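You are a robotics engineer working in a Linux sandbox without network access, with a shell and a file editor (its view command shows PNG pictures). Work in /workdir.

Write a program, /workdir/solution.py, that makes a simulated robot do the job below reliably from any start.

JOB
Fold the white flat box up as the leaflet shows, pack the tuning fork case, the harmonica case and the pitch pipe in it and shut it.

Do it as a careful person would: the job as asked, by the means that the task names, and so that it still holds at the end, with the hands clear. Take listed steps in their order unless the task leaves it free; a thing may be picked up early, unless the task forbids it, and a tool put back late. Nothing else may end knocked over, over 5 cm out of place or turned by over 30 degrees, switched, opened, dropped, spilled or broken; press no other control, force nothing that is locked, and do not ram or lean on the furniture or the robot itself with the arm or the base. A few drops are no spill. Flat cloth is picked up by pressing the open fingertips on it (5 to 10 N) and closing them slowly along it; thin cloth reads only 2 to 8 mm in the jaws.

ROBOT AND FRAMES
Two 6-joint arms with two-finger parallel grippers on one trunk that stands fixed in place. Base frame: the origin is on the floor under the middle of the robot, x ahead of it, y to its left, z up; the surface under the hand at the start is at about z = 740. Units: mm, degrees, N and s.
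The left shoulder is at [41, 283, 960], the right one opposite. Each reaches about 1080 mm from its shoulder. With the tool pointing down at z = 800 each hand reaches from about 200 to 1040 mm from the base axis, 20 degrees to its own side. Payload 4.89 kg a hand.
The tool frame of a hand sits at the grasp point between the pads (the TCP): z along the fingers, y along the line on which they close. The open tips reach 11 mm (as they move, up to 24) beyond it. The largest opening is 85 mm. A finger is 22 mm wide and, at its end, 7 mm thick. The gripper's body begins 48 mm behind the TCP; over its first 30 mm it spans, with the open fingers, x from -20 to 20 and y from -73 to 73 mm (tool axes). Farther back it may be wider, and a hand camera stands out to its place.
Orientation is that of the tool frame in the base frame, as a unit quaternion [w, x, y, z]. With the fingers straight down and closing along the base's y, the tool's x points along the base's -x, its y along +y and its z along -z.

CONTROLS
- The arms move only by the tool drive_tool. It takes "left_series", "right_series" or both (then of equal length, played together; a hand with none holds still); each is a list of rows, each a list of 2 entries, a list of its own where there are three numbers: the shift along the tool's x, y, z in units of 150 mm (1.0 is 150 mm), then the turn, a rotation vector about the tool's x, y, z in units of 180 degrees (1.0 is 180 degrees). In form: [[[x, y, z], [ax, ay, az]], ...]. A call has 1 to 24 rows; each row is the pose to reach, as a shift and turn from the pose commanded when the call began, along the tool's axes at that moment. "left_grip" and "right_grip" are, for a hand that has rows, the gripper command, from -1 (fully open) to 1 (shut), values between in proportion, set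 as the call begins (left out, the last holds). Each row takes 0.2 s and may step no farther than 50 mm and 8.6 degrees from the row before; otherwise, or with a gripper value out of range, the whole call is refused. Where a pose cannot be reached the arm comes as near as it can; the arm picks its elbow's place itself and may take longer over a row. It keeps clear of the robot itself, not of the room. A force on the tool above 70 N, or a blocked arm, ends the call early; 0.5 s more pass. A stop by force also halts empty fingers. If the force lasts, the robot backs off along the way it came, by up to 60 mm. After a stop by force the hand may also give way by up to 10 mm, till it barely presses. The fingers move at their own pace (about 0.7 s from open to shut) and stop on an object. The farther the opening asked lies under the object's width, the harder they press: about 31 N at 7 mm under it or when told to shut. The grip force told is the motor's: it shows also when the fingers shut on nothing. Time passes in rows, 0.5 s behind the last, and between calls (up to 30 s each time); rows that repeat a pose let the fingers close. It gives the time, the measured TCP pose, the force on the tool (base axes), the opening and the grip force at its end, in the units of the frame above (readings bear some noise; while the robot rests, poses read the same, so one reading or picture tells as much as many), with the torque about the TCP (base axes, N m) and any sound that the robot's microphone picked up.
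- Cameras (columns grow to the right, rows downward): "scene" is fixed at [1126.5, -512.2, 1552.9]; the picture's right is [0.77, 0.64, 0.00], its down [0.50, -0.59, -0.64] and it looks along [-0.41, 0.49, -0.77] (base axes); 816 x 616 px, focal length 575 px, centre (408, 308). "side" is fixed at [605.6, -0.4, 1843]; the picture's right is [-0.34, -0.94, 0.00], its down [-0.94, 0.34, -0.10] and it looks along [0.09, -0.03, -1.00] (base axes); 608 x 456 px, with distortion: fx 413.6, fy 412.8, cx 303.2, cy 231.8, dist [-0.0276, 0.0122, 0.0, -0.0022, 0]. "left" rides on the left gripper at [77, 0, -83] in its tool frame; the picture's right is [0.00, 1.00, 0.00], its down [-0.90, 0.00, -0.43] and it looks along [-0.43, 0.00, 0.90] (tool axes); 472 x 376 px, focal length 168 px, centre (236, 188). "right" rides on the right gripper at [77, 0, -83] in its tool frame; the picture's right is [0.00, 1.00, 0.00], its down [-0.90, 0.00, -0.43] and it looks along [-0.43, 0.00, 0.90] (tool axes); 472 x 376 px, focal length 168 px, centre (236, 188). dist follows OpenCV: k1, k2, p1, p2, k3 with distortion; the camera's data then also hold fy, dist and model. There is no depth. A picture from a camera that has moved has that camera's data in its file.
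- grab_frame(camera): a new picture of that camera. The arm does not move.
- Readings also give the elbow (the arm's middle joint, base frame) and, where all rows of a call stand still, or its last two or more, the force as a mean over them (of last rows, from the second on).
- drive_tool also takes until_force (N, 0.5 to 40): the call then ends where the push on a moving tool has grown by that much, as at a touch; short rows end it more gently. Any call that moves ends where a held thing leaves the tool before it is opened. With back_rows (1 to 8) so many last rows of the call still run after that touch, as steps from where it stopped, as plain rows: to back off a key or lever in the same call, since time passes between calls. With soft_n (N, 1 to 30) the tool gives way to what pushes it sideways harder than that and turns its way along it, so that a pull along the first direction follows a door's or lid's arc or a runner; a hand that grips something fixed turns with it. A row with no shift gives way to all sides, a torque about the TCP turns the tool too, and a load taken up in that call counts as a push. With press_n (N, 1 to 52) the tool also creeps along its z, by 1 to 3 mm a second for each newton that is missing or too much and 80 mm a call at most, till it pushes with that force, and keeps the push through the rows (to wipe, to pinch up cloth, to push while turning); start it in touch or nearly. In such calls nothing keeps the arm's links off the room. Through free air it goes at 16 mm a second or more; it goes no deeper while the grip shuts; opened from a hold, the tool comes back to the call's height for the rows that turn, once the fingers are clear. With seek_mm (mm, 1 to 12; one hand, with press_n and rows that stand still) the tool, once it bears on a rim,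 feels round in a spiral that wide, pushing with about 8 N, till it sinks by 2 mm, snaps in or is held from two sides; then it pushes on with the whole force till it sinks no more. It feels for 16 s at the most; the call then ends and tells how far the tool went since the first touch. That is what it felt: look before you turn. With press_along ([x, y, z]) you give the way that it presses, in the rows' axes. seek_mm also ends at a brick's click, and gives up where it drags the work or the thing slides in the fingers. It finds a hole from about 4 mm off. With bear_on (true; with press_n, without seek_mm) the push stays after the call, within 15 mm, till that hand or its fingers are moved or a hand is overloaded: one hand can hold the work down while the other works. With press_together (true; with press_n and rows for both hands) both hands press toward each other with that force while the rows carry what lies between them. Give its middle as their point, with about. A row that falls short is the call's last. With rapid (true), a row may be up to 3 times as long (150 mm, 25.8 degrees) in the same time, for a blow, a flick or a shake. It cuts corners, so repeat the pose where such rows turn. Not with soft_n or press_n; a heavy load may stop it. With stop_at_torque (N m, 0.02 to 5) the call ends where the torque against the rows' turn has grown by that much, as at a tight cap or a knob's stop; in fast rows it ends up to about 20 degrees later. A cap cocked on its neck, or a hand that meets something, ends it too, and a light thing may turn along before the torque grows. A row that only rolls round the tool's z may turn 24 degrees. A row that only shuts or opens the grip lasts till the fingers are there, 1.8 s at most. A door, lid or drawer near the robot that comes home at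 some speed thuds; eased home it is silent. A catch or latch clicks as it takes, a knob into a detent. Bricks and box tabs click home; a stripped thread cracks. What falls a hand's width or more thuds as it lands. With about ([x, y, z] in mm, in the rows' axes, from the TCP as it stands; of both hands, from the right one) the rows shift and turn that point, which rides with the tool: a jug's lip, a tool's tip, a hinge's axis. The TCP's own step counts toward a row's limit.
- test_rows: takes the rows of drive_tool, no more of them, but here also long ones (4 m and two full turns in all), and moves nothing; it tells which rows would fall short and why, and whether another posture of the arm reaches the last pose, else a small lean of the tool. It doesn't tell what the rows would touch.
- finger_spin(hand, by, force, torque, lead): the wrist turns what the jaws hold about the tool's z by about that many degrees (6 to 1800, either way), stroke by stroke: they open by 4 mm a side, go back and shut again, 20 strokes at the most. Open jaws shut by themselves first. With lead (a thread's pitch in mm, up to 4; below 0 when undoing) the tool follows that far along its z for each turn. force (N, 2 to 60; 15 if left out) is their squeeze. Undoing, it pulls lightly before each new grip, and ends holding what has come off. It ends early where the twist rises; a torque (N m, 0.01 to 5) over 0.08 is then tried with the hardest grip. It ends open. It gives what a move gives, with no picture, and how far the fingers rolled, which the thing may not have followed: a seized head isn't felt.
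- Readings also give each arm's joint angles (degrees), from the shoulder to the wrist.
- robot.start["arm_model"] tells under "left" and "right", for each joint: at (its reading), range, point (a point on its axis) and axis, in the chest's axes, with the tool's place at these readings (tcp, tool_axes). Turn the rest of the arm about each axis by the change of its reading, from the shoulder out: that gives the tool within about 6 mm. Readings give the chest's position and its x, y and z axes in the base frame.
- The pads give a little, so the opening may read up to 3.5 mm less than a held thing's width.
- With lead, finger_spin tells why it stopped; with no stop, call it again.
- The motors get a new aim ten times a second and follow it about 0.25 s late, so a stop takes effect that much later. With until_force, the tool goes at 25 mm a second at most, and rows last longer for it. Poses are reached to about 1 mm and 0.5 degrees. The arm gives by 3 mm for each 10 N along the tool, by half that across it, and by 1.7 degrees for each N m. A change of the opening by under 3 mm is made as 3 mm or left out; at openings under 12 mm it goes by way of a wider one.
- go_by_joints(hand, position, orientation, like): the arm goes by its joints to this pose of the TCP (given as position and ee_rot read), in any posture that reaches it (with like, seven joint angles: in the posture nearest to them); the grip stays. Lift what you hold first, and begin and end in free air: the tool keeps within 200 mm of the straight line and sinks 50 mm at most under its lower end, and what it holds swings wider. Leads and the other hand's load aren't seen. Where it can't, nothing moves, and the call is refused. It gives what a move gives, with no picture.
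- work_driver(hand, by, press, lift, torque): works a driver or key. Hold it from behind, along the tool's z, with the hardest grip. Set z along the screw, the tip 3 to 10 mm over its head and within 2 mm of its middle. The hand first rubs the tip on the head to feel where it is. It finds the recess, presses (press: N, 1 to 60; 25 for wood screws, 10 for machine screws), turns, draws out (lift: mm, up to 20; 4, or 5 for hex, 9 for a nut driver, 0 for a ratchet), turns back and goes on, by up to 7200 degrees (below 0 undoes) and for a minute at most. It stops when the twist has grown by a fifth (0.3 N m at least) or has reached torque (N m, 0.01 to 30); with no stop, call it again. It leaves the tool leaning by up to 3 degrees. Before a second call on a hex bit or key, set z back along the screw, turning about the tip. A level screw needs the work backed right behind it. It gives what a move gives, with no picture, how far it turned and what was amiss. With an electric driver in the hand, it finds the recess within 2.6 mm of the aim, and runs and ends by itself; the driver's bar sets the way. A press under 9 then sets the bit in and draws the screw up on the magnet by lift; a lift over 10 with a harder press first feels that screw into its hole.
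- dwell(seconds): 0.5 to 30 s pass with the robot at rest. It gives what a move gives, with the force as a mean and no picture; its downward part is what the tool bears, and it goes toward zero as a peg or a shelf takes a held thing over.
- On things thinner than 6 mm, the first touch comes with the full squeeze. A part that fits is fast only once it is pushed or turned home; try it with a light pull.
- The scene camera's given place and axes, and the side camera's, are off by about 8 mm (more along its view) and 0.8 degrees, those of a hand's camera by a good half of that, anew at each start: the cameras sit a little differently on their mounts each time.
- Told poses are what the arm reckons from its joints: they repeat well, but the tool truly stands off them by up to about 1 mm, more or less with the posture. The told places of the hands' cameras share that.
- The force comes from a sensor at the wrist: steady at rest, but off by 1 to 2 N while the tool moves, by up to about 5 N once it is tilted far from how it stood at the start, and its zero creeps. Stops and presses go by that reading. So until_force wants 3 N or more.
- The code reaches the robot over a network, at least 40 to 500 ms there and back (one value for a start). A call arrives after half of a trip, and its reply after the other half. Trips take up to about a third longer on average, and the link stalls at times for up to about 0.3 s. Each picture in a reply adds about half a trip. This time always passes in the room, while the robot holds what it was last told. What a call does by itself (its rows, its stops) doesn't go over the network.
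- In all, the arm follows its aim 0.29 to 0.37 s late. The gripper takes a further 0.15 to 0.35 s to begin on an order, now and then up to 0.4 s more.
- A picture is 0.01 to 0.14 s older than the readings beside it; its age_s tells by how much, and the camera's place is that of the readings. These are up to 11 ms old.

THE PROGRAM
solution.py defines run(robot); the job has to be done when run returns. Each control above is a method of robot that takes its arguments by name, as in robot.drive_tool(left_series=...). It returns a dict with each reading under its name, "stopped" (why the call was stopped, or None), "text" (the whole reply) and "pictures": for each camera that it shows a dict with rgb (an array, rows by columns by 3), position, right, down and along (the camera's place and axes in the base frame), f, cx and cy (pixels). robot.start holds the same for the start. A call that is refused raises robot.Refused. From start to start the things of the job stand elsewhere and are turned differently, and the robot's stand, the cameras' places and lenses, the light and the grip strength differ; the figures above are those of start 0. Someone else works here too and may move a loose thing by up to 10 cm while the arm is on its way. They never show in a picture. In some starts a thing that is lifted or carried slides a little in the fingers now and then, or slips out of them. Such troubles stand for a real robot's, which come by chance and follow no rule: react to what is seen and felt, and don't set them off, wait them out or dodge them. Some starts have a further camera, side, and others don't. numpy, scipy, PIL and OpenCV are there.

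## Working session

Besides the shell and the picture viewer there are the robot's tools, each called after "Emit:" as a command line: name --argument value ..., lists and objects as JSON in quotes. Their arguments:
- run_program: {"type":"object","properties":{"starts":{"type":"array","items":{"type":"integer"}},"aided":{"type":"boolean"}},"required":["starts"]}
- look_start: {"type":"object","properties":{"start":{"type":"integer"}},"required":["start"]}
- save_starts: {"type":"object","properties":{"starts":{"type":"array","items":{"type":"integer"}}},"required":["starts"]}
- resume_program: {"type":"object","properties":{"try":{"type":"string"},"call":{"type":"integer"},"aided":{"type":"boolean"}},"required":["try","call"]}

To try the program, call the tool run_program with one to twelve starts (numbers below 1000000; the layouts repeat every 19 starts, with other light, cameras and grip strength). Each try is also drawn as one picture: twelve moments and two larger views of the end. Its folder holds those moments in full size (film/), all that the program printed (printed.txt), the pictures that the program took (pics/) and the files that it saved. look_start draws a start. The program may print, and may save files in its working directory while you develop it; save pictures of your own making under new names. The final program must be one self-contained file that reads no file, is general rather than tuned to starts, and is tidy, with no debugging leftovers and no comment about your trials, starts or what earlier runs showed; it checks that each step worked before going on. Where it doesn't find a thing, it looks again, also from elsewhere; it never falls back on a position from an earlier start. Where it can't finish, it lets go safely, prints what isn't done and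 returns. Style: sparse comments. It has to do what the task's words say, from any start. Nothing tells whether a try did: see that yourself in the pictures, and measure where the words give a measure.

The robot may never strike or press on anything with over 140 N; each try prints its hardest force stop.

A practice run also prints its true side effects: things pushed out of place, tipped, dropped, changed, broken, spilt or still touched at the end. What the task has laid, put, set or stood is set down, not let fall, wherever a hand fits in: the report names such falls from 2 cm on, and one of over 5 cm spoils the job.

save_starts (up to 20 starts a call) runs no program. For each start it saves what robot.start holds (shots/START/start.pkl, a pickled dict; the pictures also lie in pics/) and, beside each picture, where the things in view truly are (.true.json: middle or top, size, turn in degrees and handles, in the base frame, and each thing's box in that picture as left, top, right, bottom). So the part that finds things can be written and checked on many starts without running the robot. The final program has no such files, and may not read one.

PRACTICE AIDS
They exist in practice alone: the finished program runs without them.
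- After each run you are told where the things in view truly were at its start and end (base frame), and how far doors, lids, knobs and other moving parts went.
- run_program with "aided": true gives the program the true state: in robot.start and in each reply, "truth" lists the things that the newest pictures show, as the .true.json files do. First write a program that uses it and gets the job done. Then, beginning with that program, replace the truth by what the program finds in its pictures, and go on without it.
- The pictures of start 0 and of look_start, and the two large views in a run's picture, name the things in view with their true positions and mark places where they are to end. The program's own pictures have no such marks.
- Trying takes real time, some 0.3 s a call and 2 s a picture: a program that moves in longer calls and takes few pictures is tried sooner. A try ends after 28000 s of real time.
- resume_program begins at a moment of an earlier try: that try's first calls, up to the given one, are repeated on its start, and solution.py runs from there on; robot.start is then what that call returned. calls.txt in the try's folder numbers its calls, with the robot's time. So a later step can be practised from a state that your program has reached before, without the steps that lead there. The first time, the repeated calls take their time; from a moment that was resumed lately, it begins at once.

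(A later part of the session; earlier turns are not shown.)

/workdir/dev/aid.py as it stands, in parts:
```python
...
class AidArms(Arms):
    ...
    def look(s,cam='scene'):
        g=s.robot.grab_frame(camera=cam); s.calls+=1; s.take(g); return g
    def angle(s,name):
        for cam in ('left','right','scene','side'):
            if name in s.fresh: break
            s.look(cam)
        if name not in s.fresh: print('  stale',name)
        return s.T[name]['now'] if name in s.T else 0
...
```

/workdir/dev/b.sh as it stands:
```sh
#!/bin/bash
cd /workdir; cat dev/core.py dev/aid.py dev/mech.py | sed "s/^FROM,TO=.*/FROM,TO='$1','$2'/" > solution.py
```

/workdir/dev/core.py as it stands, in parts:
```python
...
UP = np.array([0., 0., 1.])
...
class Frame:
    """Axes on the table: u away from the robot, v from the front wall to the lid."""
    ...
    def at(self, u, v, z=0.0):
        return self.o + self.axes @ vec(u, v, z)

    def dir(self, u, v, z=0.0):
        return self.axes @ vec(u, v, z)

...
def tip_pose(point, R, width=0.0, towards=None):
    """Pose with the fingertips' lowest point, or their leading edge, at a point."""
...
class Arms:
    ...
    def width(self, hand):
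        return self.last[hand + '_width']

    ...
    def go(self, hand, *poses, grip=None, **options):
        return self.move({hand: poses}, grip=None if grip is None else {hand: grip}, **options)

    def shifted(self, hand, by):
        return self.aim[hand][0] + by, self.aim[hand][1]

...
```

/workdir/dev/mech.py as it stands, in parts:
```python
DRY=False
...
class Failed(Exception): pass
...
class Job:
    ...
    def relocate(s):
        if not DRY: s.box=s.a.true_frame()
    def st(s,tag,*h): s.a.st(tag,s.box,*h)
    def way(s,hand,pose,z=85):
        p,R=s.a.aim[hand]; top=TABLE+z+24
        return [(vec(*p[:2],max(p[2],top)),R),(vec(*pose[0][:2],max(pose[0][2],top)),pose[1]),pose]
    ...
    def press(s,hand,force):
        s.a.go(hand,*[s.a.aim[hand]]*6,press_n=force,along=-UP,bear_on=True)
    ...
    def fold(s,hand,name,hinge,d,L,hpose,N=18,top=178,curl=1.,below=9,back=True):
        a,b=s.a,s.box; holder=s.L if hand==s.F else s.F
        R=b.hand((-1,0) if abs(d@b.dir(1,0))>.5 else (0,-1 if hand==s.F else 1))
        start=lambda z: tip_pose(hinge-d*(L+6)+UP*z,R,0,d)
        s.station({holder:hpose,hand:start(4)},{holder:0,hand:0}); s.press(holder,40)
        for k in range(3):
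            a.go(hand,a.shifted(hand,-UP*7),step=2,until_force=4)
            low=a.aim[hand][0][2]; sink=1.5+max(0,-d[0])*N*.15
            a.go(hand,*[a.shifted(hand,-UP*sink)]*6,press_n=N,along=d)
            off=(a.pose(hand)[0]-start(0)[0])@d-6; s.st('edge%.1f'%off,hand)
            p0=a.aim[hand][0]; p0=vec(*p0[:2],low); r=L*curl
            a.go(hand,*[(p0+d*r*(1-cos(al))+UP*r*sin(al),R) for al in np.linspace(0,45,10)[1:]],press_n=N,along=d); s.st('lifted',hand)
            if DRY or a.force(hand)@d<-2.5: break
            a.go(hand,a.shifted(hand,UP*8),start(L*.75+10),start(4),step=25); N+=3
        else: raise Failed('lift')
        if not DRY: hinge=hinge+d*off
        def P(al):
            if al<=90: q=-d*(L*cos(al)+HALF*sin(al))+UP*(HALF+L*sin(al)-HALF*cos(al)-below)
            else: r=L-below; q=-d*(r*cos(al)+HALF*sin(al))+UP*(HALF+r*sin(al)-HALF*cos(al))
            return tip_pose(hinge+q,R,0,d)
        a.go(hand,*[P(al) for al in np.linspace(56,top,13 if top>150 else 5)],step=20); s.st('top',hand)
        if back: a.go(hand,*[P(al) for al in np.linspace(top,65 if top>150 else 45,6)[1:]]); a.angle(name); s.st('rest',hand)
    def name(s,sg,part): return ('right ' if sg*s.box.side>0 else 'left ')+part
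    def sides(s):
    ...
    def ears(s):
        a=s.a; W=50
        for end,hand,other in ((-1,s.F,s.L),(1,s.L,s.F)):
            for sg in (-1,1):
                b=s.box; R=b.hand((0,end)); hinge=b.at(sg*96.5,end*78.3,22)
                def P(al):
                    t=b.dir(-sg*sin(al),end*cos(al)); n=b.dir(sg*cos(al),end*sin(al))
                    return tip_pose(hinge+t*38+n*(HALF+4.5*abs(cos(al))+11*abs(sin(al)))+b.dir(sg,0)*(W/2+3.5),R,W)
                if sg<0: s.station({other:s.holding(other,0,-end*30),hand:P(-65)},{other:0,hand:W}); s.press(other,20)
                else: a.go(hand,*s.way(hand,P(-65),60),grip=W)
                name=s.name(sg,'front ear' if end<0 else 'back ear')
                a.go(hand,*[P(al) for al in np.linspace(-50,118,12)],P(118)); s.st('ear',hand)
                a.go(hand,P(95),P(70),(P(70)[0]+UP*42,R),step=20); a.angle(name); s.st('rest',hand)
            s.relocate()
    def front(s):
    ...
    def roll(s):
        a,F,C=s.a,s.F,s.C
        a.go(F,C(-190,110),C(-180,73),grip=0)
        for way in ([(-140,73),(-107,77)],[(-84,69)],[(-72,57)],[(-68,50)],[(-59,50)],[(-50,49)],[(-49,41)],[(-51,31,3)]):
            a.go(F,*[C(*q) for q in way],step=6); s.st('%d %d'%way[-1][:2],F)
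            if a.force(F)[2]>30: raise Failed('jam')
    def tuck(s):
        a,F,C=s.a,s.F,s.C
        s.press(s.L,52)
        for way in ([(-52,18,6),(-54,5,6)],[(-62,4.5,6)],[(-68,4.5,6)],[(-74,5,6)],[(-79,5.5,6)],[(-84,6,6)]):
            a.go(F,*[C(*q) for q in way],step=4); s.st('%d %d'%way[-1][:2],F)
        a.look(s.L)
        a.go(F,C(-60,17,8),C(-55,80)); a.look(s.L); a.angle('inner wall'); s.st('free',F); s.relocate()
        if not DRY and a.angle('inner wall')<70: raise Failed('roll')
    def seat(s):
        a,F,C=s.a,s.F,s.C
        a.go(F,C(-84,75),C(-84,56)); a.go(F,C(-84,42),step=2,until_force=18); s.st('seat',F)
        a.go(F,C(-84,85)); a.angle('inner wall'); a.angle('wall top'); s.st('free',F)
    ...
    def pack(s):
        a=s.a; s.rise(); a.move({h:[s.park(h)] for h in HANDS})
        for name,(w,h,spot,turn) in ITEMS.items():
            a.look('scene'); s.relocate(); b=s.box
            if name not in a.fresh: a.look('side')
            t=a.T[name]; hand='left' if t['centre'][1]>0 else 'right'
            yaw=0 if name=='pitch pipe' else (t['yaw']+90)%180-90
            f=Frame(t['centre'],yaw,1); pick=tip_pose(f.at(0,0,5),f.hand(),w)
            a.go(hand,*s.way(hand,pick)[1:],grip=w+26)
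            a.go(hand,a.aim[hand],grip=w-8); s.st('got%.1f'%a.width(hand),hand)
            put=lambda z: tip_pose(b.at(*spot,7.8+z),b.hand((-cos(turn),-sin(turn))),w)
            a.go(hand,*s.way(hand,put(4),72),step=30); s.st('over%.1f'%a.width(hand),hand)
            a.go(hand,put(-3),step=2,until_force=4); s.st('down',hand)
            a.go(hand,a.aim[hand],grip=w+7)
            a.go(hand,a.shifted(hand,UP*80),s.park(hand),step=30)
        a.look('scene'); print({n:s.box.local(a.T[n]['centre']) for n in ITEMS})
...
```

```bash
cd /workdir; python3 - <<'E'
s=open('dev/mech.py').read()
s=s.replace("""                a.go(hand,*[P(al) for al in np.linspace(-50,118,12)],P(118)); s.st('ear',hand)
                a.go(hand,P(95),P(70),(P(70)[0]+UP*42,R),step=20); a.angle(name); s.st('rest',hand)
""","""                sweep=[P(al) for al in np.linspace(-50,118,12)]
                if end<0:
                    a.go(hand,*sweep,P(118))
                    a.go(hand,P(95),P(70),(P(70)[0]+UP*42,R),step=20)
                else:
                    a.go(hand,*sweep,tip_pose(hinge+b.dir(-sg*2,-end*35),R,W))
                    a.go(hand,a.aim[hand],grip=0); s.st('w%.1f'%a.width(hand),hand)
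                    a.go(hand,a.aim[hand],grip=24)
                    a.go(hand,a.shifted(hand,UP*42),step=15)
""")
i=s.index("    def tuck(s):"); j=s.index("    def seat(s):")
s=s[:i]+'''    def tuck(s):
        a,F,C=s.a,s.F,s.C
        a.go(F,C(-52,18,6),C(-54,5,6),step=6); s.press(s.L,52)
        a.go(F,C(-62,4.5,6),C(-68,4.5,6),C(-74,5,6),C(-80,5.5,6),step=3); s.st('tuck',F)
        a.go(F,C(-66,8,6),C(-62,62),step=15)
'''+s[j:]
s=s.replace("a.go(F,C(-84,75),C(-84,56));","a.go(F,C(-84,62),C(-84,56));").replace("s.st('free',F)\n    def wings","s.st('free',F); s.relocate()\n        if not DRY and a.angle('inner wall')<70: raise Failed('roll')\n    def wings")
s=s.replace("for way in ([(-140,73),(-107,77)],[(-84,69)],[(-72,57)],[(-68,50)],[(-59,50)],[(-50,49)],[(-49,41)],[(-51,31,3)]):","for way in ([(-140,73),(-107,77),(-84,69),(-72,57)],[(-68,50),(-59,50),(-50,49)],[(-49,41)],[(-51,31,3)]):")
i=s.index("            a.look('scene'); s.relocate(); b=s.box\n            if name not"); j=s.index("            put=lambda z:")
s=s[:i]+'''            a.look('scene'); s.relocate(); b=s.box
            if name not in a.fresh: a.look('side')
            hand='left' if a.T[name]['centre'][1]>0 else 'right'
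            def pick(z):
                t=a.T[name]; f=Frame(t['centre'],0 if name=='pitch pipe' else (t['yaw']+90)%180-90,1); return tip_pose(f.at(0,0,z),f.hand(),w)
            for k in range(3):
                a.go(hand,*s.way(hand,pick(70),70)[:2],grip=w+26); was=pick(70)[0]; a.look(hand)
                if np.linalg.norm(pick(70)[0]-was)>3: continue
                a.go(hand,pick(5),step=20)
                a.go(hand,a.aim[hand],grip=w-8); s.st('got%.1f'%a.width(hand),hand)
                if DRY or a.width(hand)>w-4: break
'''+s[j:]
s=s.replace("s.st('over%.1f'%a.width(hand),hand)","").replace("step=2,until_force=4); s.st('down',hand)","step=2,until_force=4)").replace("step=30); \n","step=30)\n")
s=s.replace("; s.st('edge%.1f'%off,hand)","").replace("along=d); s.st('lifted',hand)","along=d)").replace("step=20); s.st('top',hand)","step=20)").replace("s.st('rest',hand)\n    def name","s.st('rest%d %.1f'%(k,off),hand)\n    def name")
open('dev/mech.py','w').write(s)
E
dev/b.sh drag shut; python3 dev/mock.py 2 15 11
```

```text
start 2
 time 293 calls 164
start 15
 time 287 calls 159
start 11
 time 287 calls 159
```

Emit:
run_program --starts '[2,11,15]' --aided true

```text
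start 2: the program ran to its end; ended at 378 s after 169 calls; force stops 0; side effects: none; picture: runs/023_start2/film.png
truly, at the start (base frame, mm): white flat box middle [616.0, 74.0, 741.0], turned 179.0 degrees; tuning fork case middle [705.0, 345.0, 750.0], turned 167.0 degrees; white flat box inside top [616.0, 72.0, 743.0], turned 179.0 degrees; harmonica case middle [853.0, -453.0, 752.0], turned 176.0 degrees; pitch pipe middle [597.0, -407.0, 749.0], turned 2.0 degrees; white flat box lid flap middle [611.0, -229.0, 741.0], turned to 0.0 degrees (shut 90.0, open 0.0); white flat box lid middle [613.0, -133.0, 741.0], turned to 0.0 degrees (shut 90.0, open 0.0); white flat box left lid wing middle [723.0, -138.0, 741.0], turned to 0.0 degrees (shut 90.0, open 0.0); white flat box inner wall middle [618.0, 234.0, 741.0], turned to 0.0 degrees (shut 90.0, open 0.0); white flat box wall top middle [618.0, 207.0, 741.0], turned to -0.0 degrees (shut 90.0, open 0.0); white flat box right lid wing middle [502.0, -134.0, 741.0], turned to 0.0 degrees (shut 90.0, open 0.0); white flat box front wall middle [618.0, 179.0, 741.0], turned to -0.0 degrees (shut 90.0, open 0.0); white flat box left front ear middle [738.0, 179.0, 741.0], turned to -0.0 degrees (shut 90.0, open 0.0); white flat box back wall middle [614.0, -32.0, 741.0], turned to -0.0 degrees (shut 90.0, open 0.0); white flat box left back ear middle [735.0, -34.0, 741.0], turned to 0.0 degrees (shut 90.0, open 0.0); white flat box right front ear middle [497.0, 183.0, 741.0], turned to -0.0 degrees (shut 90.0, open 0.0)
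truly, at the end (base frame, mm): white flat box middle [555.0, -28.0, 741.0], turned 176.0 degrees; tuning fork case middle [706.0, 344.0, 750.0], turned 167.0 degrees; white flat box inside top [555.0, -30.0, 743.0], turned 176.0 degrees; harmonica case middle [526.0, 0.0, 755.0], turned 176.0 degrees; pitch pipe middle [610.0, -34.0, 752.0], turned 23.0 degrees; white flat box wall top middle [560.0, 50.0, 790.0], turned to 87.8 degrees (shut 90.0, open 0.0); white flat box front wall middle [561.0, 54.0, 766.0], turned to 89.4 degrees (shut 90.0, open 0.0); white flat box inner wall middle [560.0, 47.0, 766.0], turned to 91.3 degrees (shut 90.0, open 0.0); white flat box right front ear middle [493.0, 55.0, 766.0], turned to 89.6 degrees (shut 90.0, open 0.0); white flat box left side middle [651.0, -35.0, 766.0], turned to 89.8 degrees (shut 90.0, open 0.0); white flat box right side middle [459.0, -21.0, 766.0], turned to 89.8 degrees (shut 90.0, open 0.0); white flat box left back ear middle [619.0, -110.0, 766.0], turned to 91.5 degrees (shut 90.0, open 0.0); white flat box right back ear middle [480.0, -100.0, 766.0], turned to 91.9 degrees (shut 90.0, open 0.0); white flat box back wall middle [547.0, -133.0, 748.0], turned to 15.2 degrees (shut 90.0, open 0.0); white flat box lid middle [540.0, -230.0, 772.0], turned to -1.3 degrees (shut 90.0, open 0.0); white flat box left lid wing middle [632.0, -235.0, 791.0], turned to 90.4 degrees (shut 90.0, open 0.0)
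truly, parts that move: white flat box lid flap turns from 90 (shut) to 0 (open) degrees: 0 at the start, 0 to 172 on the way, 70.7 at the end; white flat box lid turns from 90 (shut) to 0 (open) degrees: 0 at the start, -1.4 to 11 on the way, -1.3 at the end; white flat box left lid wing turns from 90 (shut) to 0 (open) degrees: 0 at the start, 0 to 172 on the way, 90.4 at the end; white flat box inner wall turns from 90 (shut) to 0 (open) degrees: 0 at the start, -0.2 to 108.8 on the way, 91.3 at the end; white flat box wall top turns from 90 (shut) to 0 (open) degrees: -0 at the start, -0.3 to 98.4 on the way, 87.8 at the end; white flat box right lid wing turns from 90 (shut) to 0 (open) degrees: 0 at the start, 0 to 172 on the way, 89.7 at the end; white flat box front wall turns from 90 (shut) to 0 (open) degrees: -0 at the start, -0 to 90.8 on the way, 89.4 at the end; white flat box left front ear turns from 90 (shut) to 0 (open) degrees: -0 at the start, -44.4 to 116.9 on the way, 89.6 at the end
1.1  51.6] F[-0.8 -0.1  0.1] | lbe=92 llw=90 lf=90 rbe=92 rlw=90 d[-0.2 -0. ] 0.2
== pack 95
got30.1   #102 t244 l[ 129.8 -273.6   29.2] F[ 0.6 -0.2  1.5] | lbe~92 llw=90 lf=90 rbe~92 rlw=90 d[0. 0.] 0.0
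  ! #103 ['stopped in row 5 (left hand): the held thing left the tool; the commanded pose is now the measured one']
got33.9   #116 t289 r[327.2 403.3  27.8] F[-0.7  0.5 -0.3] | lbe=92 llw=90 lf=90 rbe~92 rlw~90 d[ 0.1 -0. ] -0.0
got54.1   #126 t311 r[ 69.  373.9  25.3] F[-0.5  0.5  0.4] | lbe=92 llw=90 lf=90 rbe=92 rlw=90 d[0. 0.] 0.0
{'tuning fork case': array([ 124.1, -381.5,   10. ]), 'harmonica case': array([-30. , -25.6,  15. ]), 'pitch pipe': array([55.2,  2.4, 12. ])}
== raise_lid 131
w9.6 2.9  #134 t329 l[  0.  -78.9  42.2] F[-0.3 -0.3  0. ] r[ -0.4 288.7  38.5] F[0.2 1.3 0.7] | lbe~92 llw=90 lf=80 rbe~92 rlw=90 d[ 0.  -0.4] 0.0
lid up    #136 t332 l[ -0.5 -78.5  42.3] F[-0.5 -0.2 -0.5] r[ -0.1 164.3 217.8] F[-0.   0.9 -2.4] | lbe~92 llw=90 lid=11 lf=47 rbe~92 rlw=90 d[-0.   0.4] 0.1
  stale back wall
rest      #143 t337 r[ -0.  246.1 192.4] F[-0.2  0.4 -0.3] | lbe=92 llw=90 lid=-1 lf=71 rbe=92 rlw~90 d[-0.   0.4] 0.1
80        #146 t347 l[ -0.5 -78.4  42.3] F[-1.4 -0.2 -0.4] r[  0.4 124.1 193.9] F[0.5 0.5 0.3] | bw=15 lbe=92 llw=90 lid=-1 lf~71 rbe=92 rlw~90 d[-0.   0.4] 0.1
18        #148 t350 l[ -0.5 -78.4  42.2] F[-0.1 -0.3 -0.5] r[  0.6  60.2 193. ] F[0.2 0.6 0.6] | bw=15 lbe=92 llw=90 lid=-1 lf~71 rbe=92 rlw~90 d[-0.   0.4] 0.1
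== shut 151
73        #153 t360 l[   0.1 -110.1   44.2] F[0.8 0.4 1.5] r[ -0.3 -21.7 108.5] F[-0.1  0.5  0.1] | bw=15 lbe=92 llw=90 lid=-1 lf~71 rbe=92 rlw~90 d[-0.   0.4] 0.1
pushed    #157 t364 l[ -0.8 -90.1  74.1] F[0.9 0.2 1.4] r[ -0.3 -20.8 108.9] F[-0.   0.9  0.2] | bw=15 lbe=92 llw=90 lid=-1 lf~71 rbe=92 rlw=90 d[-0.   0.4] 0.1
79        #160 t367 l[  0.6 -91.5  72.3] F[0.9 0.4 1.4] r[  0.1 -24.1  97.6] F[-0.1  0.6  0.2] | bw=15 lbe=92 llw=90 lid=-1 lf~71 rbe=92 rlw=90 d[-0.   0.4] 0.1
in        #162 t369 l[   0.1 -145.1   80.7] F[1.  1.  0.9] r[  0.  -24.   97.6] F[-0.3  0.1  0. ] | bw=15 lbe=92 llw=90 lid=-1 lf~71 rbe=92 rlw=90 d[-0.   0.4] 0.1
88        #164 t372 r[ -0.5 -27.   79.3] F[-0.   0.8  0.7] | bw=15 lbe=92 llw=90 lid=-1 lf~71 rbe=92 rlw=90 d[-0.   0.4] 0.1
home      #165 t374 r[  0.5 -26.2  69.2] F[0.2 0.5 0.9] | bw=15 lbe=92 llw=90 lid=-1 lf~71 rbe=92 rlw=90 d[-0.   0.4] 0.1
free      #169 t377 r[  0.4 -26.6 129.2] F[-0.1  0.5 -0.1] | bw=15 lbe=92 llw=90 lid=-1 lf~71 rbe=92 rlw=90 d[-0.   0.4] 0.1

start 11: the program ran to its end; ended at 152 s after 65 calls; force stops 0; side effects: music carton is still touched; music carton inner is still touched; picture: runs/023_start11/film.png
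truly, at the start (base frame, mm): white flat box middle [626.0, -86.0, 741.0], turned 7.0 degrees; tuning fork case middle [589.0, 314.0, 750.0], turned -156.0 degrees; white flat box inside top [625.0, -84.0, 743.0], turned 7.0 degrees; harmonica case middle [631.0, -410.0, 752.0], turned -2.0 degrees; pitch pipe middle [814.0, -390.0, 749.0], turned -133.0 degrees; white flat box lid middle [602.0, 119.0, 741.0], turned to 0.0 degrees (shut 90.0, open 0.0); white flat box lid flap middle [591.0, 214.0, 741.0], turned to 0.0 degrees (shut 90.0, open 0.0); white flat box back wall middle [614.0, 19.0, 741.0], turned to -0.0 degrees (shut 90.0, open 0.0); white flat box left lid wing middle [492.0, 110.0, 741.0], turned to 0.0 degrees (shut 90.0, open 0.0); white flat box right lid wing middle [712.0, 135.0, 741.0], turned to 0.0 degrees (shut 90.0, open 0.0); white flat box left back ear middle [494.0, 5.0, 741.0], turned to 0.0 degrees (shut 90.0, open 0.0); white flat box right back ear middle [733.0, 32.0, 741.0], turned to 0.0 degrees (shut 90.0, open 0.0); white flat box inner wall middle [644.0, -245.0, 741.0], turned to 0.0 degrees (shut 90.0, open 0.0); white flat box wall top middle [641.0, -218.0, 741.0], turned to -0.0 degrees (shut 90.0, open 0.0); white flat box left side middle [506.0, -100.0, 741.0], turned to 0.0 degrees (shut 90.0, open 0.0); white flat box right side middle [745.0, -72.0, 741.0], turned to 0.0 degrees (shut 90.0, open 0.0)
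truly, at the end (base frame, mm): white flat box middle [586.0, -95.0, 741.0], turned 2.0 degrees; tuning fork case middle [589.0, 314.0, 750.0], turned -156.0 degrees; white flat box inside top [586.0, -93.0, 743.0], turned 2.0 degrees; harmonica case middle [631.0, -410.0, 752.0], turned -2.0 degrees; pitch pipe middle [814.0, -390.0, 749.0], turned -133.0 degrees; white flat box inner wall middle [587.0, -145.0, 788.0], turned to 20.6 degrees (shut 90.0, open 0.0); white flat box back wall middle [583.0, 11.0, 742.0], turned to 0.0 degrees (shut 90.0, open 0.0); white flat box wall top middle [588.0, -172.0, 790.0], turned to 75.8 degrees (shut 90.0, open 0.0); white flat box front wall middle [588.0, -176.0, 766.0], turned to 91.5 degrees (shut 90.0, open 0.0); white flat box right back ear middle [653.0, -16.0, 766.0], turned to 92.3 degrees (shut 90.0, open 0.0); white flat box left back ear middle [514.0, -20.0, 766.0], turned to 92.5 degrees (shut 90.0, open 0.0); white flat box left front ear middle [517.0, -163.0, 766.0], turned to 114.9 degrees (shut 90.0, open 0.0); white flat box right front ear middle [658.0, -159.0, 766.0], turned to 114.9 degrees (shut 90.0, open 0.0); white flat box left side middle [489.0, -98.0, 766.0], turned to 89.7 degrees (shut 90.0, open 0.0); white flat box right side middle [682.0, -93.0, 766.0], turned to 89.7 degrees (shut 90.0, open 0.0); white flat box lid middle [580.0, 111.0, 742.0], turned to -0.0 degrees (shut 90.0, open 0.0)
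truly, parts that move: white flat box lid turns from 90 (shut) to 0 (open) degrees: 0 at the start, -0.1 to 0 on the way, -0 at the end; white flat box lid flap turns from 90 (shut) to 0 (open) degrees: 0 at the start, 0 to 0 on the way, 0 at the end; white flat box back wall turns from 90 (shut) to 0 (open) degrees: -0 at the start, -0 to 0.1 on the way, 0 at the end; white flat box left lid wing turns from 90 (shut) to 0 (open) degrees: 0 at the start, 0 to 0.1 on the way, 0.1 at the end; white flat box right lid wing turns from 90 (shut) to 0 (open) degrees: 0 at the start, 0 to 0.1 on the way, 0.1 at the end; white flat box left back ear turns from 90 (shut) to 0 (open) degrees: 0 at the start, -78 to 172 on the way, 92.5 at the end; white flat box right back ear turns from 90 (shut) to 0 (open) degrees: 0 at the start, -44.9 to 172 on the way, 92.3 at the end; white flat box inner wall turns from 90 (shut) to 0 (open) degrees: 0 at the start, -0.1 to 20.6 on the way, 20.6 at the end
== drag 0
dragged   #3 t8 r[  0.6 -44.3  27.6] F[ 7.9  0.3 15.4] l[ 19.5 235.6  27.4] F[ 3.4  2.2 14.2] |  d[12.   0.7] 2.1
== sides 4
rest0 4.8 #12 t29 r[-122.9  -25.7   57.7] F[ 0.5 -0.6 -0.5] | lbe=-38 lfe=-38 ls=83 d[ 4.7 -0.2] 0.4
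rest0 2.5 #20 t48 r[122.  -24.8  51.6] F[-0.  -0.6 -0.2] | lbe=-38 lfe=-38 ls=83 rbe=-36 rfe=-36 rs=82 d[-1.8 -0.7] -0.4
== ears 20
w9.3      #33 t82 l[-94.1  44.   43.1] F[ 2.4 -0.4  0.7] | lbe=172 lfe=59 ls=89 rbe=-36 rfe=58 rs=82 d[0.  0.1] -0.0
w9.3      #38 t94 l[93.8 43.7 42.9] F[-2.5 -0.1  0.4] | lbe=92 lfe=59 ls=79 rbe=172 rfe=58 rs=90 d[0.3 0.1] -0.1
== front 40
rest1 2.1 #52 t124 r[  -0.4 -164.4   83.9] F[-0.5  0.2 -0.6] | fw=36 iw=1 lfe=60 ls=68 rfe=59 rs=68 wt=19 d[1.7 0.6] -0.2
== bend 52
w3.1      #55 t132 r[  -0.2 -146.6   83.4] F[ 0.6 -0.6 -0.4] | fw=41 iw=1 lfe=64 ls=68 rfe=63 rs=68 wt=19 d[2.  0.5] -0.1
bend      #56 t134 r[  0.5 -88.8  74.1] F[-0.4  2.4  2.7] | fw=31 iw=20 lfe=68 ls=70 rfe=68 rs=69 wt=76 d[2. 0.] -0.1
back      #57 t136 r[   0.3 -121.6   88.1] F[-1.4  1.2  0. ] | fw=35 iw=9 lfe=60 ls=69 rfe=59 rs=68 wt=46 d[ 2.  -0.2] -0.1
rest      #59 t139 r[   0.5 -122.2  133. ] F[-0.7  0.4  0.5] | fw=36 iw=7 lfe=60 ls=69 rfe=59 rs=68 wt=37 d[ 2.  -0.2] -0.1
== roll 59
-72 57    #61 t147 r[  0.2 -59.8  84.8] F[-0.2  0.6  8.5] | fw=84 iw=16 lfe=109 ls=78 rfe=111 rs=78 wt=68 d[ 2.  -0.2] -0.1
-50 49    #62 t149 r[  0.8 -39.9  76.3] F[ 0.2 -4.7  8.3] | fw=92 iw=16 lfe=114 ls=86 rfe=114 rs=86 wt=73 d[ 2.  -0.2] -0.1
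-49 41    #63 t151 r[  0.5 -39.4  75.1] F[-2.7 -7.6 24.2] | fw=92 iw=18 lfe=114 ls=87 rfe=114 rs=87 wt=72 d[ 2.  -0.2] -0.1
-51 31    #64 t152 r[  0.2 -38.   72. ] F[-9.8 -4.8 41.2] | fw=92 iw=20 lfe=115 ls=89 rfe=115 rs=89 wt=75 d[ 2.  -0.2] -0.1
FAIL jam

start 15: the program ran to its end; ended at 163 s after 68 calls; force stops 0; side effects: music carton is still touched; picture: runs/023_start15/film.png
truly, at the start (base frame, mm): white flat box middle [747.0, -39.0, 741.0], turned 12.0 degrees; tuning fork case middle [679.0, 365.0, 750.0], turned 150.0 degrees; white flat box inside top [747.0, -38.0, 743.0], turned 12.0 degrees; harmonica case middle [703.0, -301.0, 752.0], turned -176.0 degrees; pitch pipe middle [877.0, -372.0, 749.0], turned -166.0 degrees; white flat box left front ear middle [652.0, -170.0, 741.0], turned to -0.0 degrees (shut 90.0, open 0.0); white flat box left lid wing middle [595.0, 142.0, 741.0], turned to 0.0 degrees (shut 90.0, open 0.0); white flat box left back ear middle [607.0, 38.0, 741.0], turned to 0.0 degrees (shut 90.0, open 0.0); white flat box lid middle [704.0, 162.0, 741.0], turned to 0.0 degrees (shut 90.0, open 0.0); white flat box left side middle [629.0, -65.0, 741.0], turned to 0.0 degrees (shut 90.0, open 0.0); white flat box inner wall middle [781.0, -196.0, 741.0], turned to 0.0 degrees (shut 90.0, open 0.0); white flat box lid flap middle [684.0, 256.0, 741.0], turned to 0.0 degrees (shut 90.0, open 0.0); white flat box wall top middle [775.0, -170.0, 741.0], turned to -0.0 degrees (shut 90.0, open 0.0); white flat box back wall middle [725.0, 64.0, 741.0], turned to -0.0 degrees (shut 90.0, open 0.0); white flat box front wall middle [769.0, -143.0, 741.0], turned to -0.0 degrees (shut 90.0,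 open 0.0); white flat box right lid wing middle [811.0, 188.0, 741.0], turned to 0.0 degrees (shut 90.0, open 0.0)
truly, at the end (base frame, mm): white flat box middle [691.0, -50.0, 741.0], turned 3.0 degrees; tuning fork case middle [679.0, 365.0, 750.0], turned 150.0 degrees; white flat box inside top [690.0, -48.0, 743.0], turned 3.0 degrees; harmonica case middle [703.0, -301.0, 752.0], turned -176.0 degrees; pitch pipe middle [877.0, -372.0, 749.0], turned -166.0 degrees; white flat box back wall middle [684.0, 55.0, 741.0], turned to 0.0 degrees (shut 90.0, open 0.0); white flat box left back ear middle [611.0, 22.0, 771.0], turned to 93.2 degrees (shut 90.0, open 0.0); white flat box right back ear middle [761.0, 31.0, 770.0], turned to 93.6 degrees (shut 90.0, open 0.0); white flat box front wall middle [697.0, -156.0, 743.0], turned to 4.2 degrees (shut 90.0, open 0.0); white flat box left front ear middle [619.0, -148.0, 770.0], turned to 58.5 degrees (shut 90.0, open 0.0); white flat box right front ear middle [773.0, -139.0, 770.0], turned to 58.8 degrees (shut 90.0, open 0.0); white flat box wall top middle [699.0, -183.0, 745.0], turned to 3.2 degrees (shut 90.0, open 0.0); white flat box left side middle [589.0, -56.0, 765.0], turned to 78.0 degrees (shut 90.0, open 0.0); white flat box right side middle [792.0, -44.0, 765.0], turned to 78.2 degrees (shut 90.0, open 0.0); white flat box lid middle [678.0, 156.0, 742.0], turned to -0.0 degrees (shut 90.0, open 0.0); white flat box inner wall middle [700.0, -210.0, 748.0], turned to -1.5 degrees (shut 90.0, open 0.0)
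truly, parts that move: white flat box left front ear turns from 90 (shut) to 0 (open) degrees: -0 at the start, -76.1 to 115.7 on the way, 58.5 at the end; white flat box left lid wing turns from 90 (shut) to 0 (open) degrees: 0 at the start, 0 to 0.1 on the way, 0.1 at the end; white flat box left back ear turns from 90 (shut) to 0 (open) degrees: 0 at the start, -76.1 to 172 on the way, 93.2 at the end; white flat box lid turns from 90 (shut) to 0 (open) degrees: 0 at the start, 0 to 0 on the way, -0 at the end; white flat box left side turns from 90 (shut) to 0 (open) degrees: 0 at the start, 0 to 160.9 on the way, 78 at the end; white flat box inner wall turns from 90 (shut) to 0 (open) degrees: 0 at the start, -1.5 to 12.2 on the way, -1.5 at the end; white flat box lid flap turns from 90 (shut) to 0 (open) degrees: 0 at the start, 0 to 0.1 on the way, 0.1 at the end; white flat box wall top turns from 90 (shut) to 0 (open) degrees: -0 at the start, -0 to 13.5 on the way, 3.2 at the end
== drag 0
dragged   #3 t8 r[  0.9 -44.   27. ] F[ 7.5 -0.8 17.9] l[ 18.6 234.9  27.5] F[ 3.   2.4 13.4] |  d[20.2  0.3] 4.5
== sides 4
rest0 5.1 #12 t29 r[-123.9  -25.9   55.7] F[ 0.2  0.2 -0.1] | lbe=-37 lfe=-37 ls=82 d[ 5.3 -0.2] 0.4
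rest0 3.2 #20 t49 r[122.1 -25.2  50.8] F[-0.4  0.1  0. ] | lbe=-37 lfe=-37 ls=82 rbe=-36 rfe=-36 rs=82 d[-2.2 -0.4] -0.4
== ears 20
w9.2      #33 t84 l[-94.2  43.2  43.9] F[1.9 1.7 0.3] | lbe=172 lfe=58 ls=89 rbe=-36 rfe=59 rs=82 d[-0.9  0.6] 0.2
w9.2      #38 t96 l[94.1 42.9 42.2] F[-4.6  1.6 -0.3] | lbe=93 lfe=58 ls=79 rbe=172 rfe=59 rs=89 d[0.1 0.4] 0.2
== front 40
rest0 1.0 #48 t120 r[   0.  -164.8   83.2] F[-0.6  0.4  0.7] | fw=4 iw=-2 lfe=58 ls=78 rfe=59 rs=78 wt=3 d[ 1.4 -0.5] -0.4
== bend 48
w0.0      #51 t128 r[   0.2 -146.5   84. ] F[-0.1 -0.4 -0.6] | fw=4 iw=-2 lfe=58 ls=78 rfe=59 rs=78 wt=3 d[ 1.7 -0.5] -0.3
bend      #52 t130 r[  0.3 -90.7  72.8] F[-0.8  2.1  1.3] | fw=4 iw=-2 lfe=58 ls=78 rfe=59 rs=78 wt=3 d[ 2.  -0.7] -0.6
back      #53 t132 r[   0.  -122.2   88.5] F[-0.6  0.1  0.6] | fw=4 iw=-2 lfe=58 ls=78 rfe=59 rs=78 wt=3 d[ 2.  -0.7] -0.6
rest      #55 t135 r[  -0.2 -121.9  134.3] F[-0.5  0.2  0.4] | fw=4 iw=-2 lfe=58 ls=78 rfe=59 rs=78 wt=3 d[ 2.  -0.7] -0.6
== roll 55
-72 57    #57 t143 r[ -0.1 -61.3  81. ] F[-0.3 -0.1  0.5] | fw=4 iw=-2 lfe=58 ls=78 rfe=59 rs=78 wt=3 d[ 2.  -0.8] -0.6
-50 49    #58 t146 r[  0.1 -39.   73.2] F[-0.7 -0.1  0.5] | fw=4 iw=-2 lfe=58 ls=78 rfe=59 rs=78 wt=3 d[ 2.  -0.8] -0.6
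-49 41    #59 t147 r[ -0.  -38.2  65. ] F[-0.9 -0.1  0.7] | fw=4 iw=-2 lfe=58 ls=78 rfe=59 rs=78 wt=3 d[ 2.  -0.8] -0.6
-51 31    #60 t148 r[ -0.  -38.3  55.2] F[-0.4  0.1  0.5] | fw=4 iw=-2 lfe=58 ls=78 rfe=59 rs=78 wt=3 d[ 2.  -0.8] -0.6
== tuck 60
tuck      #63 t155 r[ -0.6 -66.9  28.4] F[-0.4  0.2  0.4] | fw=4 iw=-2 lfe=58 ls=78 rfe=59 rs=78 wt=3 d[ 2.  -1.2] -0.6
== seat 64
seat      #66 t161 r[ -0.1 -72.8  65.9] F[-0.4 -0.3  0.4] | fw=4 iw=-2 lfe=58 ls=78 rfe=59 rs=78 wt=3 d[ 2.3 -1.3] -0.9
free      #67 t163 r[ -0.2 -72.2 108.2] F[-0.1  0.1  0.4] | fw=4 iw=-2 lfe=58 ls=78 rfe=59 rs=78 wt=3 d[ 2.6 -1.3] -0.9
FAIL roll
```

```bash
cd /workdir; ls; ls dev; ls runs | tail -20; cat dev/b.sh; cat dev/core.py
```

```text
dev
pics
runs
shots
solution.py
start0
aid.py
b.sh
blank.npy
core.py
e1.py
geo.py
hand.py
kin.py
l1.png
lib0.py
m1.png
m2.png
mech.py
mock.py
mont.py
old_pinch_roll.txt
poses.json
rect.py
v.py
009_start11
009_start15
010_start11
010_start15
011_start15
011_start2
012_start2
013_start2
014_start2
015_start2
016_start2
017_start2
018_start2
019_start2
020_start2
021_start2
022_start2
023_start11
023_start15
023_start2
#!/bin/bash
cd /workdir; cat dev/core.py dev/aid.py dev/mech.py | sed "s/^FROM,TO=.*/FROM,TO='$1','$2'/" > solution.py
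import numpy as np, cv2
from scipy.spatial.transform import Rotation as Ro
np.set_printoptions(precision=1, suppress=True, linewidth=160)

TABLE = 740.0
UP = np.array([0., 0., 1.])
HANDS = ('left', 'right')
GIVE = np.array([0.15, 0.15, 0.3])


def vec(*a):
    return np.array(a, float)


def unit(a):
    return a / np.linalg.norm(a)


def sin(deg):
    return np.sin(np.radians(deg))


def cos(deg):
    return np.cos(np.radians(deg))


def tip_reach(width):
    """How far the fingertips reach beyond the TCP at an opening."""
    return np.sqrt(57.1 ** 2 - (width / 2 - 4.9) ** 2) * 0.95 - 29.85


class Frame:
    """Axes on the table: u away from the robot, v from the front wall to the lid."""

    def __init__(self, xy, heading, side):
        self.o = vec(xy[0], xy[1], TABLE)
        self.heading, self.side = heading, side
        self.axes = np.array([[cos(heading), -sin(heading) * side, 0],
                              [sin(heading), cos(heading) * side, 0], [0, 0, 1]])

    def at(self, u, v, z=0.0):
        return self.o + self.axes @ vec(u, v, z)

    def dir(self, u, v, z=0.0):
        return self.axes @ vec(u, v, z)

    def local(self, p):
        return (np.asarray(p) - self.o) @ self.axes

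    def hand(self, camera=(-1, 0), lean=(0, 0)):
        """Tool axes with the camera towards (u, v) and the wrist leaning by (u, v) degrees."""
        z = -unit(self.dir(*np.tan(np.radians(lean)), 1))
        y = unit(np.cross(z, self.dir(*camera)))
        return np.column_stack([np.cross(y, z), y, z])


def tip_pose(point, R, width=0.0, towards=None):
    """Pose with the fingertips' lowest point, or their leading edge, at a point."""
    mid = R[:, 2] * tip_reach(width)
    corners = np.array([[x, y, 0] for x in (-11, 11) for y in (-width / 2 - 7, width / 2 + 7)]) @ R.T
    p = point - mid - UP * corners[:, 2].min()
    if towards is not None:
        p = p - towards * (corners @ towards).max()
    return p, R


class Arms:
    """Absolute poses on top of drive_tool's relative rows."""

    def __init__(self, robot):
        self.robot, self.last = robot, robot.start
        self.aim = {h: self.pose(h) for h in HANDS}
        self.short, self.unsure = False, set()
        self.calls = 0

    def pose(self, hand):
        w, x, y, z = self.last[hand + '_ee_rot']
        return vec(*self.last[hand + '_position']), Ro.from_quat([x, y, z, w]).as_matrix()

    def force(self, hand):
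        return vec(*self.last[hand + '_ft_force'])

    def width(self, hand):
        return self.last[hand + '_width']

    def _rows(self, ways, step, turn):
        rows, prev = {h: [] for h in ways}, dict(self.aim)
        for i in range(max(map(len, ways.values()))):
            goal = {h: w[min(i, len(w) - 1)] for h, w in ways.items()}
            spin = {h: Ro.from_matrix(prev[h][1].T @ goal[h][1]).as_rotvec() for h in ways}
            n = max(max(np.linalg.norm(goal[h][0] - prev[h][0]) / step,
                        np.degrees(np.linalg.norm(spin[h])) / turn) for h in ways)
            n = max(1, int(np.ceil(n - 1e-6)))
            for h in ways:
                p, R = prev[h]
                rows[h] += [(p + (goal[h][0] - p) * k / n, R @ Ro.from_rotvec(spin[h] * k / n).as_matrix())
                            for k in range(1, n + 1)]
            prev.update(goal)
        return rows

    def move(self, ways, step=45.0, turn=8.4, grip=None, along=None, **options):
        """Drives hands through lists of poses; False if stopped or out of reach."""
        rows = self._rows(ways, step, turn)
        for first in range(0, max(map(len, rows.values())), 24):
            args = dict(options)
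            for h in rows:
                p0, R0 = self.aim[h]
                args[h + '_series'] = [[(R0.T @ (p - p0) / 150).tolist(),
                                        (Ro.from_matrix(R0.T @ R).as_rotvec() / np.pi).tolist()]
                                       for p, R in rows[h][first:first + 24]]
                if grip and h in grip:
                    args[h + '_grip'] = float(np.clip(1 - 2 * grip[h] / 85, -1, 1))
                if along is not None:
                    args['press_along'] = (R0.T @ along).tolist()
            self.last = self.robot.drive_tool(**args)
            self.calls += 1
            self.short = 'out of reach' in self.last['text']
            for h in rows:
                self.aim[h] = rows[h][first:first + 24][-1]
            self.note()
            for h in rows:
                self._follow(h, options)
            if self.last['stopped'] or self.short:
                return False
        return True

    def _follow(self, hand, options):
        """Stops and presses shift the commanded pose, so it is taken from the readings where they show it."""
        p, R = self.pose(hand)
        load = R.T @ self.force(hand)
        halted = self.short or self.last['stopped']
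        if halted or 'press_n' in options:
            self.unsure.add(hand)
        if halted and 'until_force' not in options:
            self.aim[hand] = p, R
        elif np.linalg.norm(load) < 2:
            self.aim[hand] = p, R
            self.unsure.discard(hand)
        elif hand in self.unsure:
            self.aim[hand] = p - R @ (load * GIVE), self.aim[hand][1]

    def go(self, hand, *poses, grip=None, **options):
        return self.move({hand: poses}, grip=None if grip is None else {hand: grip}, **options)

    def shifted(self, hand, by):
        return self.aim[hand][0] + by, self.aim[hand][1]

    def note(self):
        pass
```

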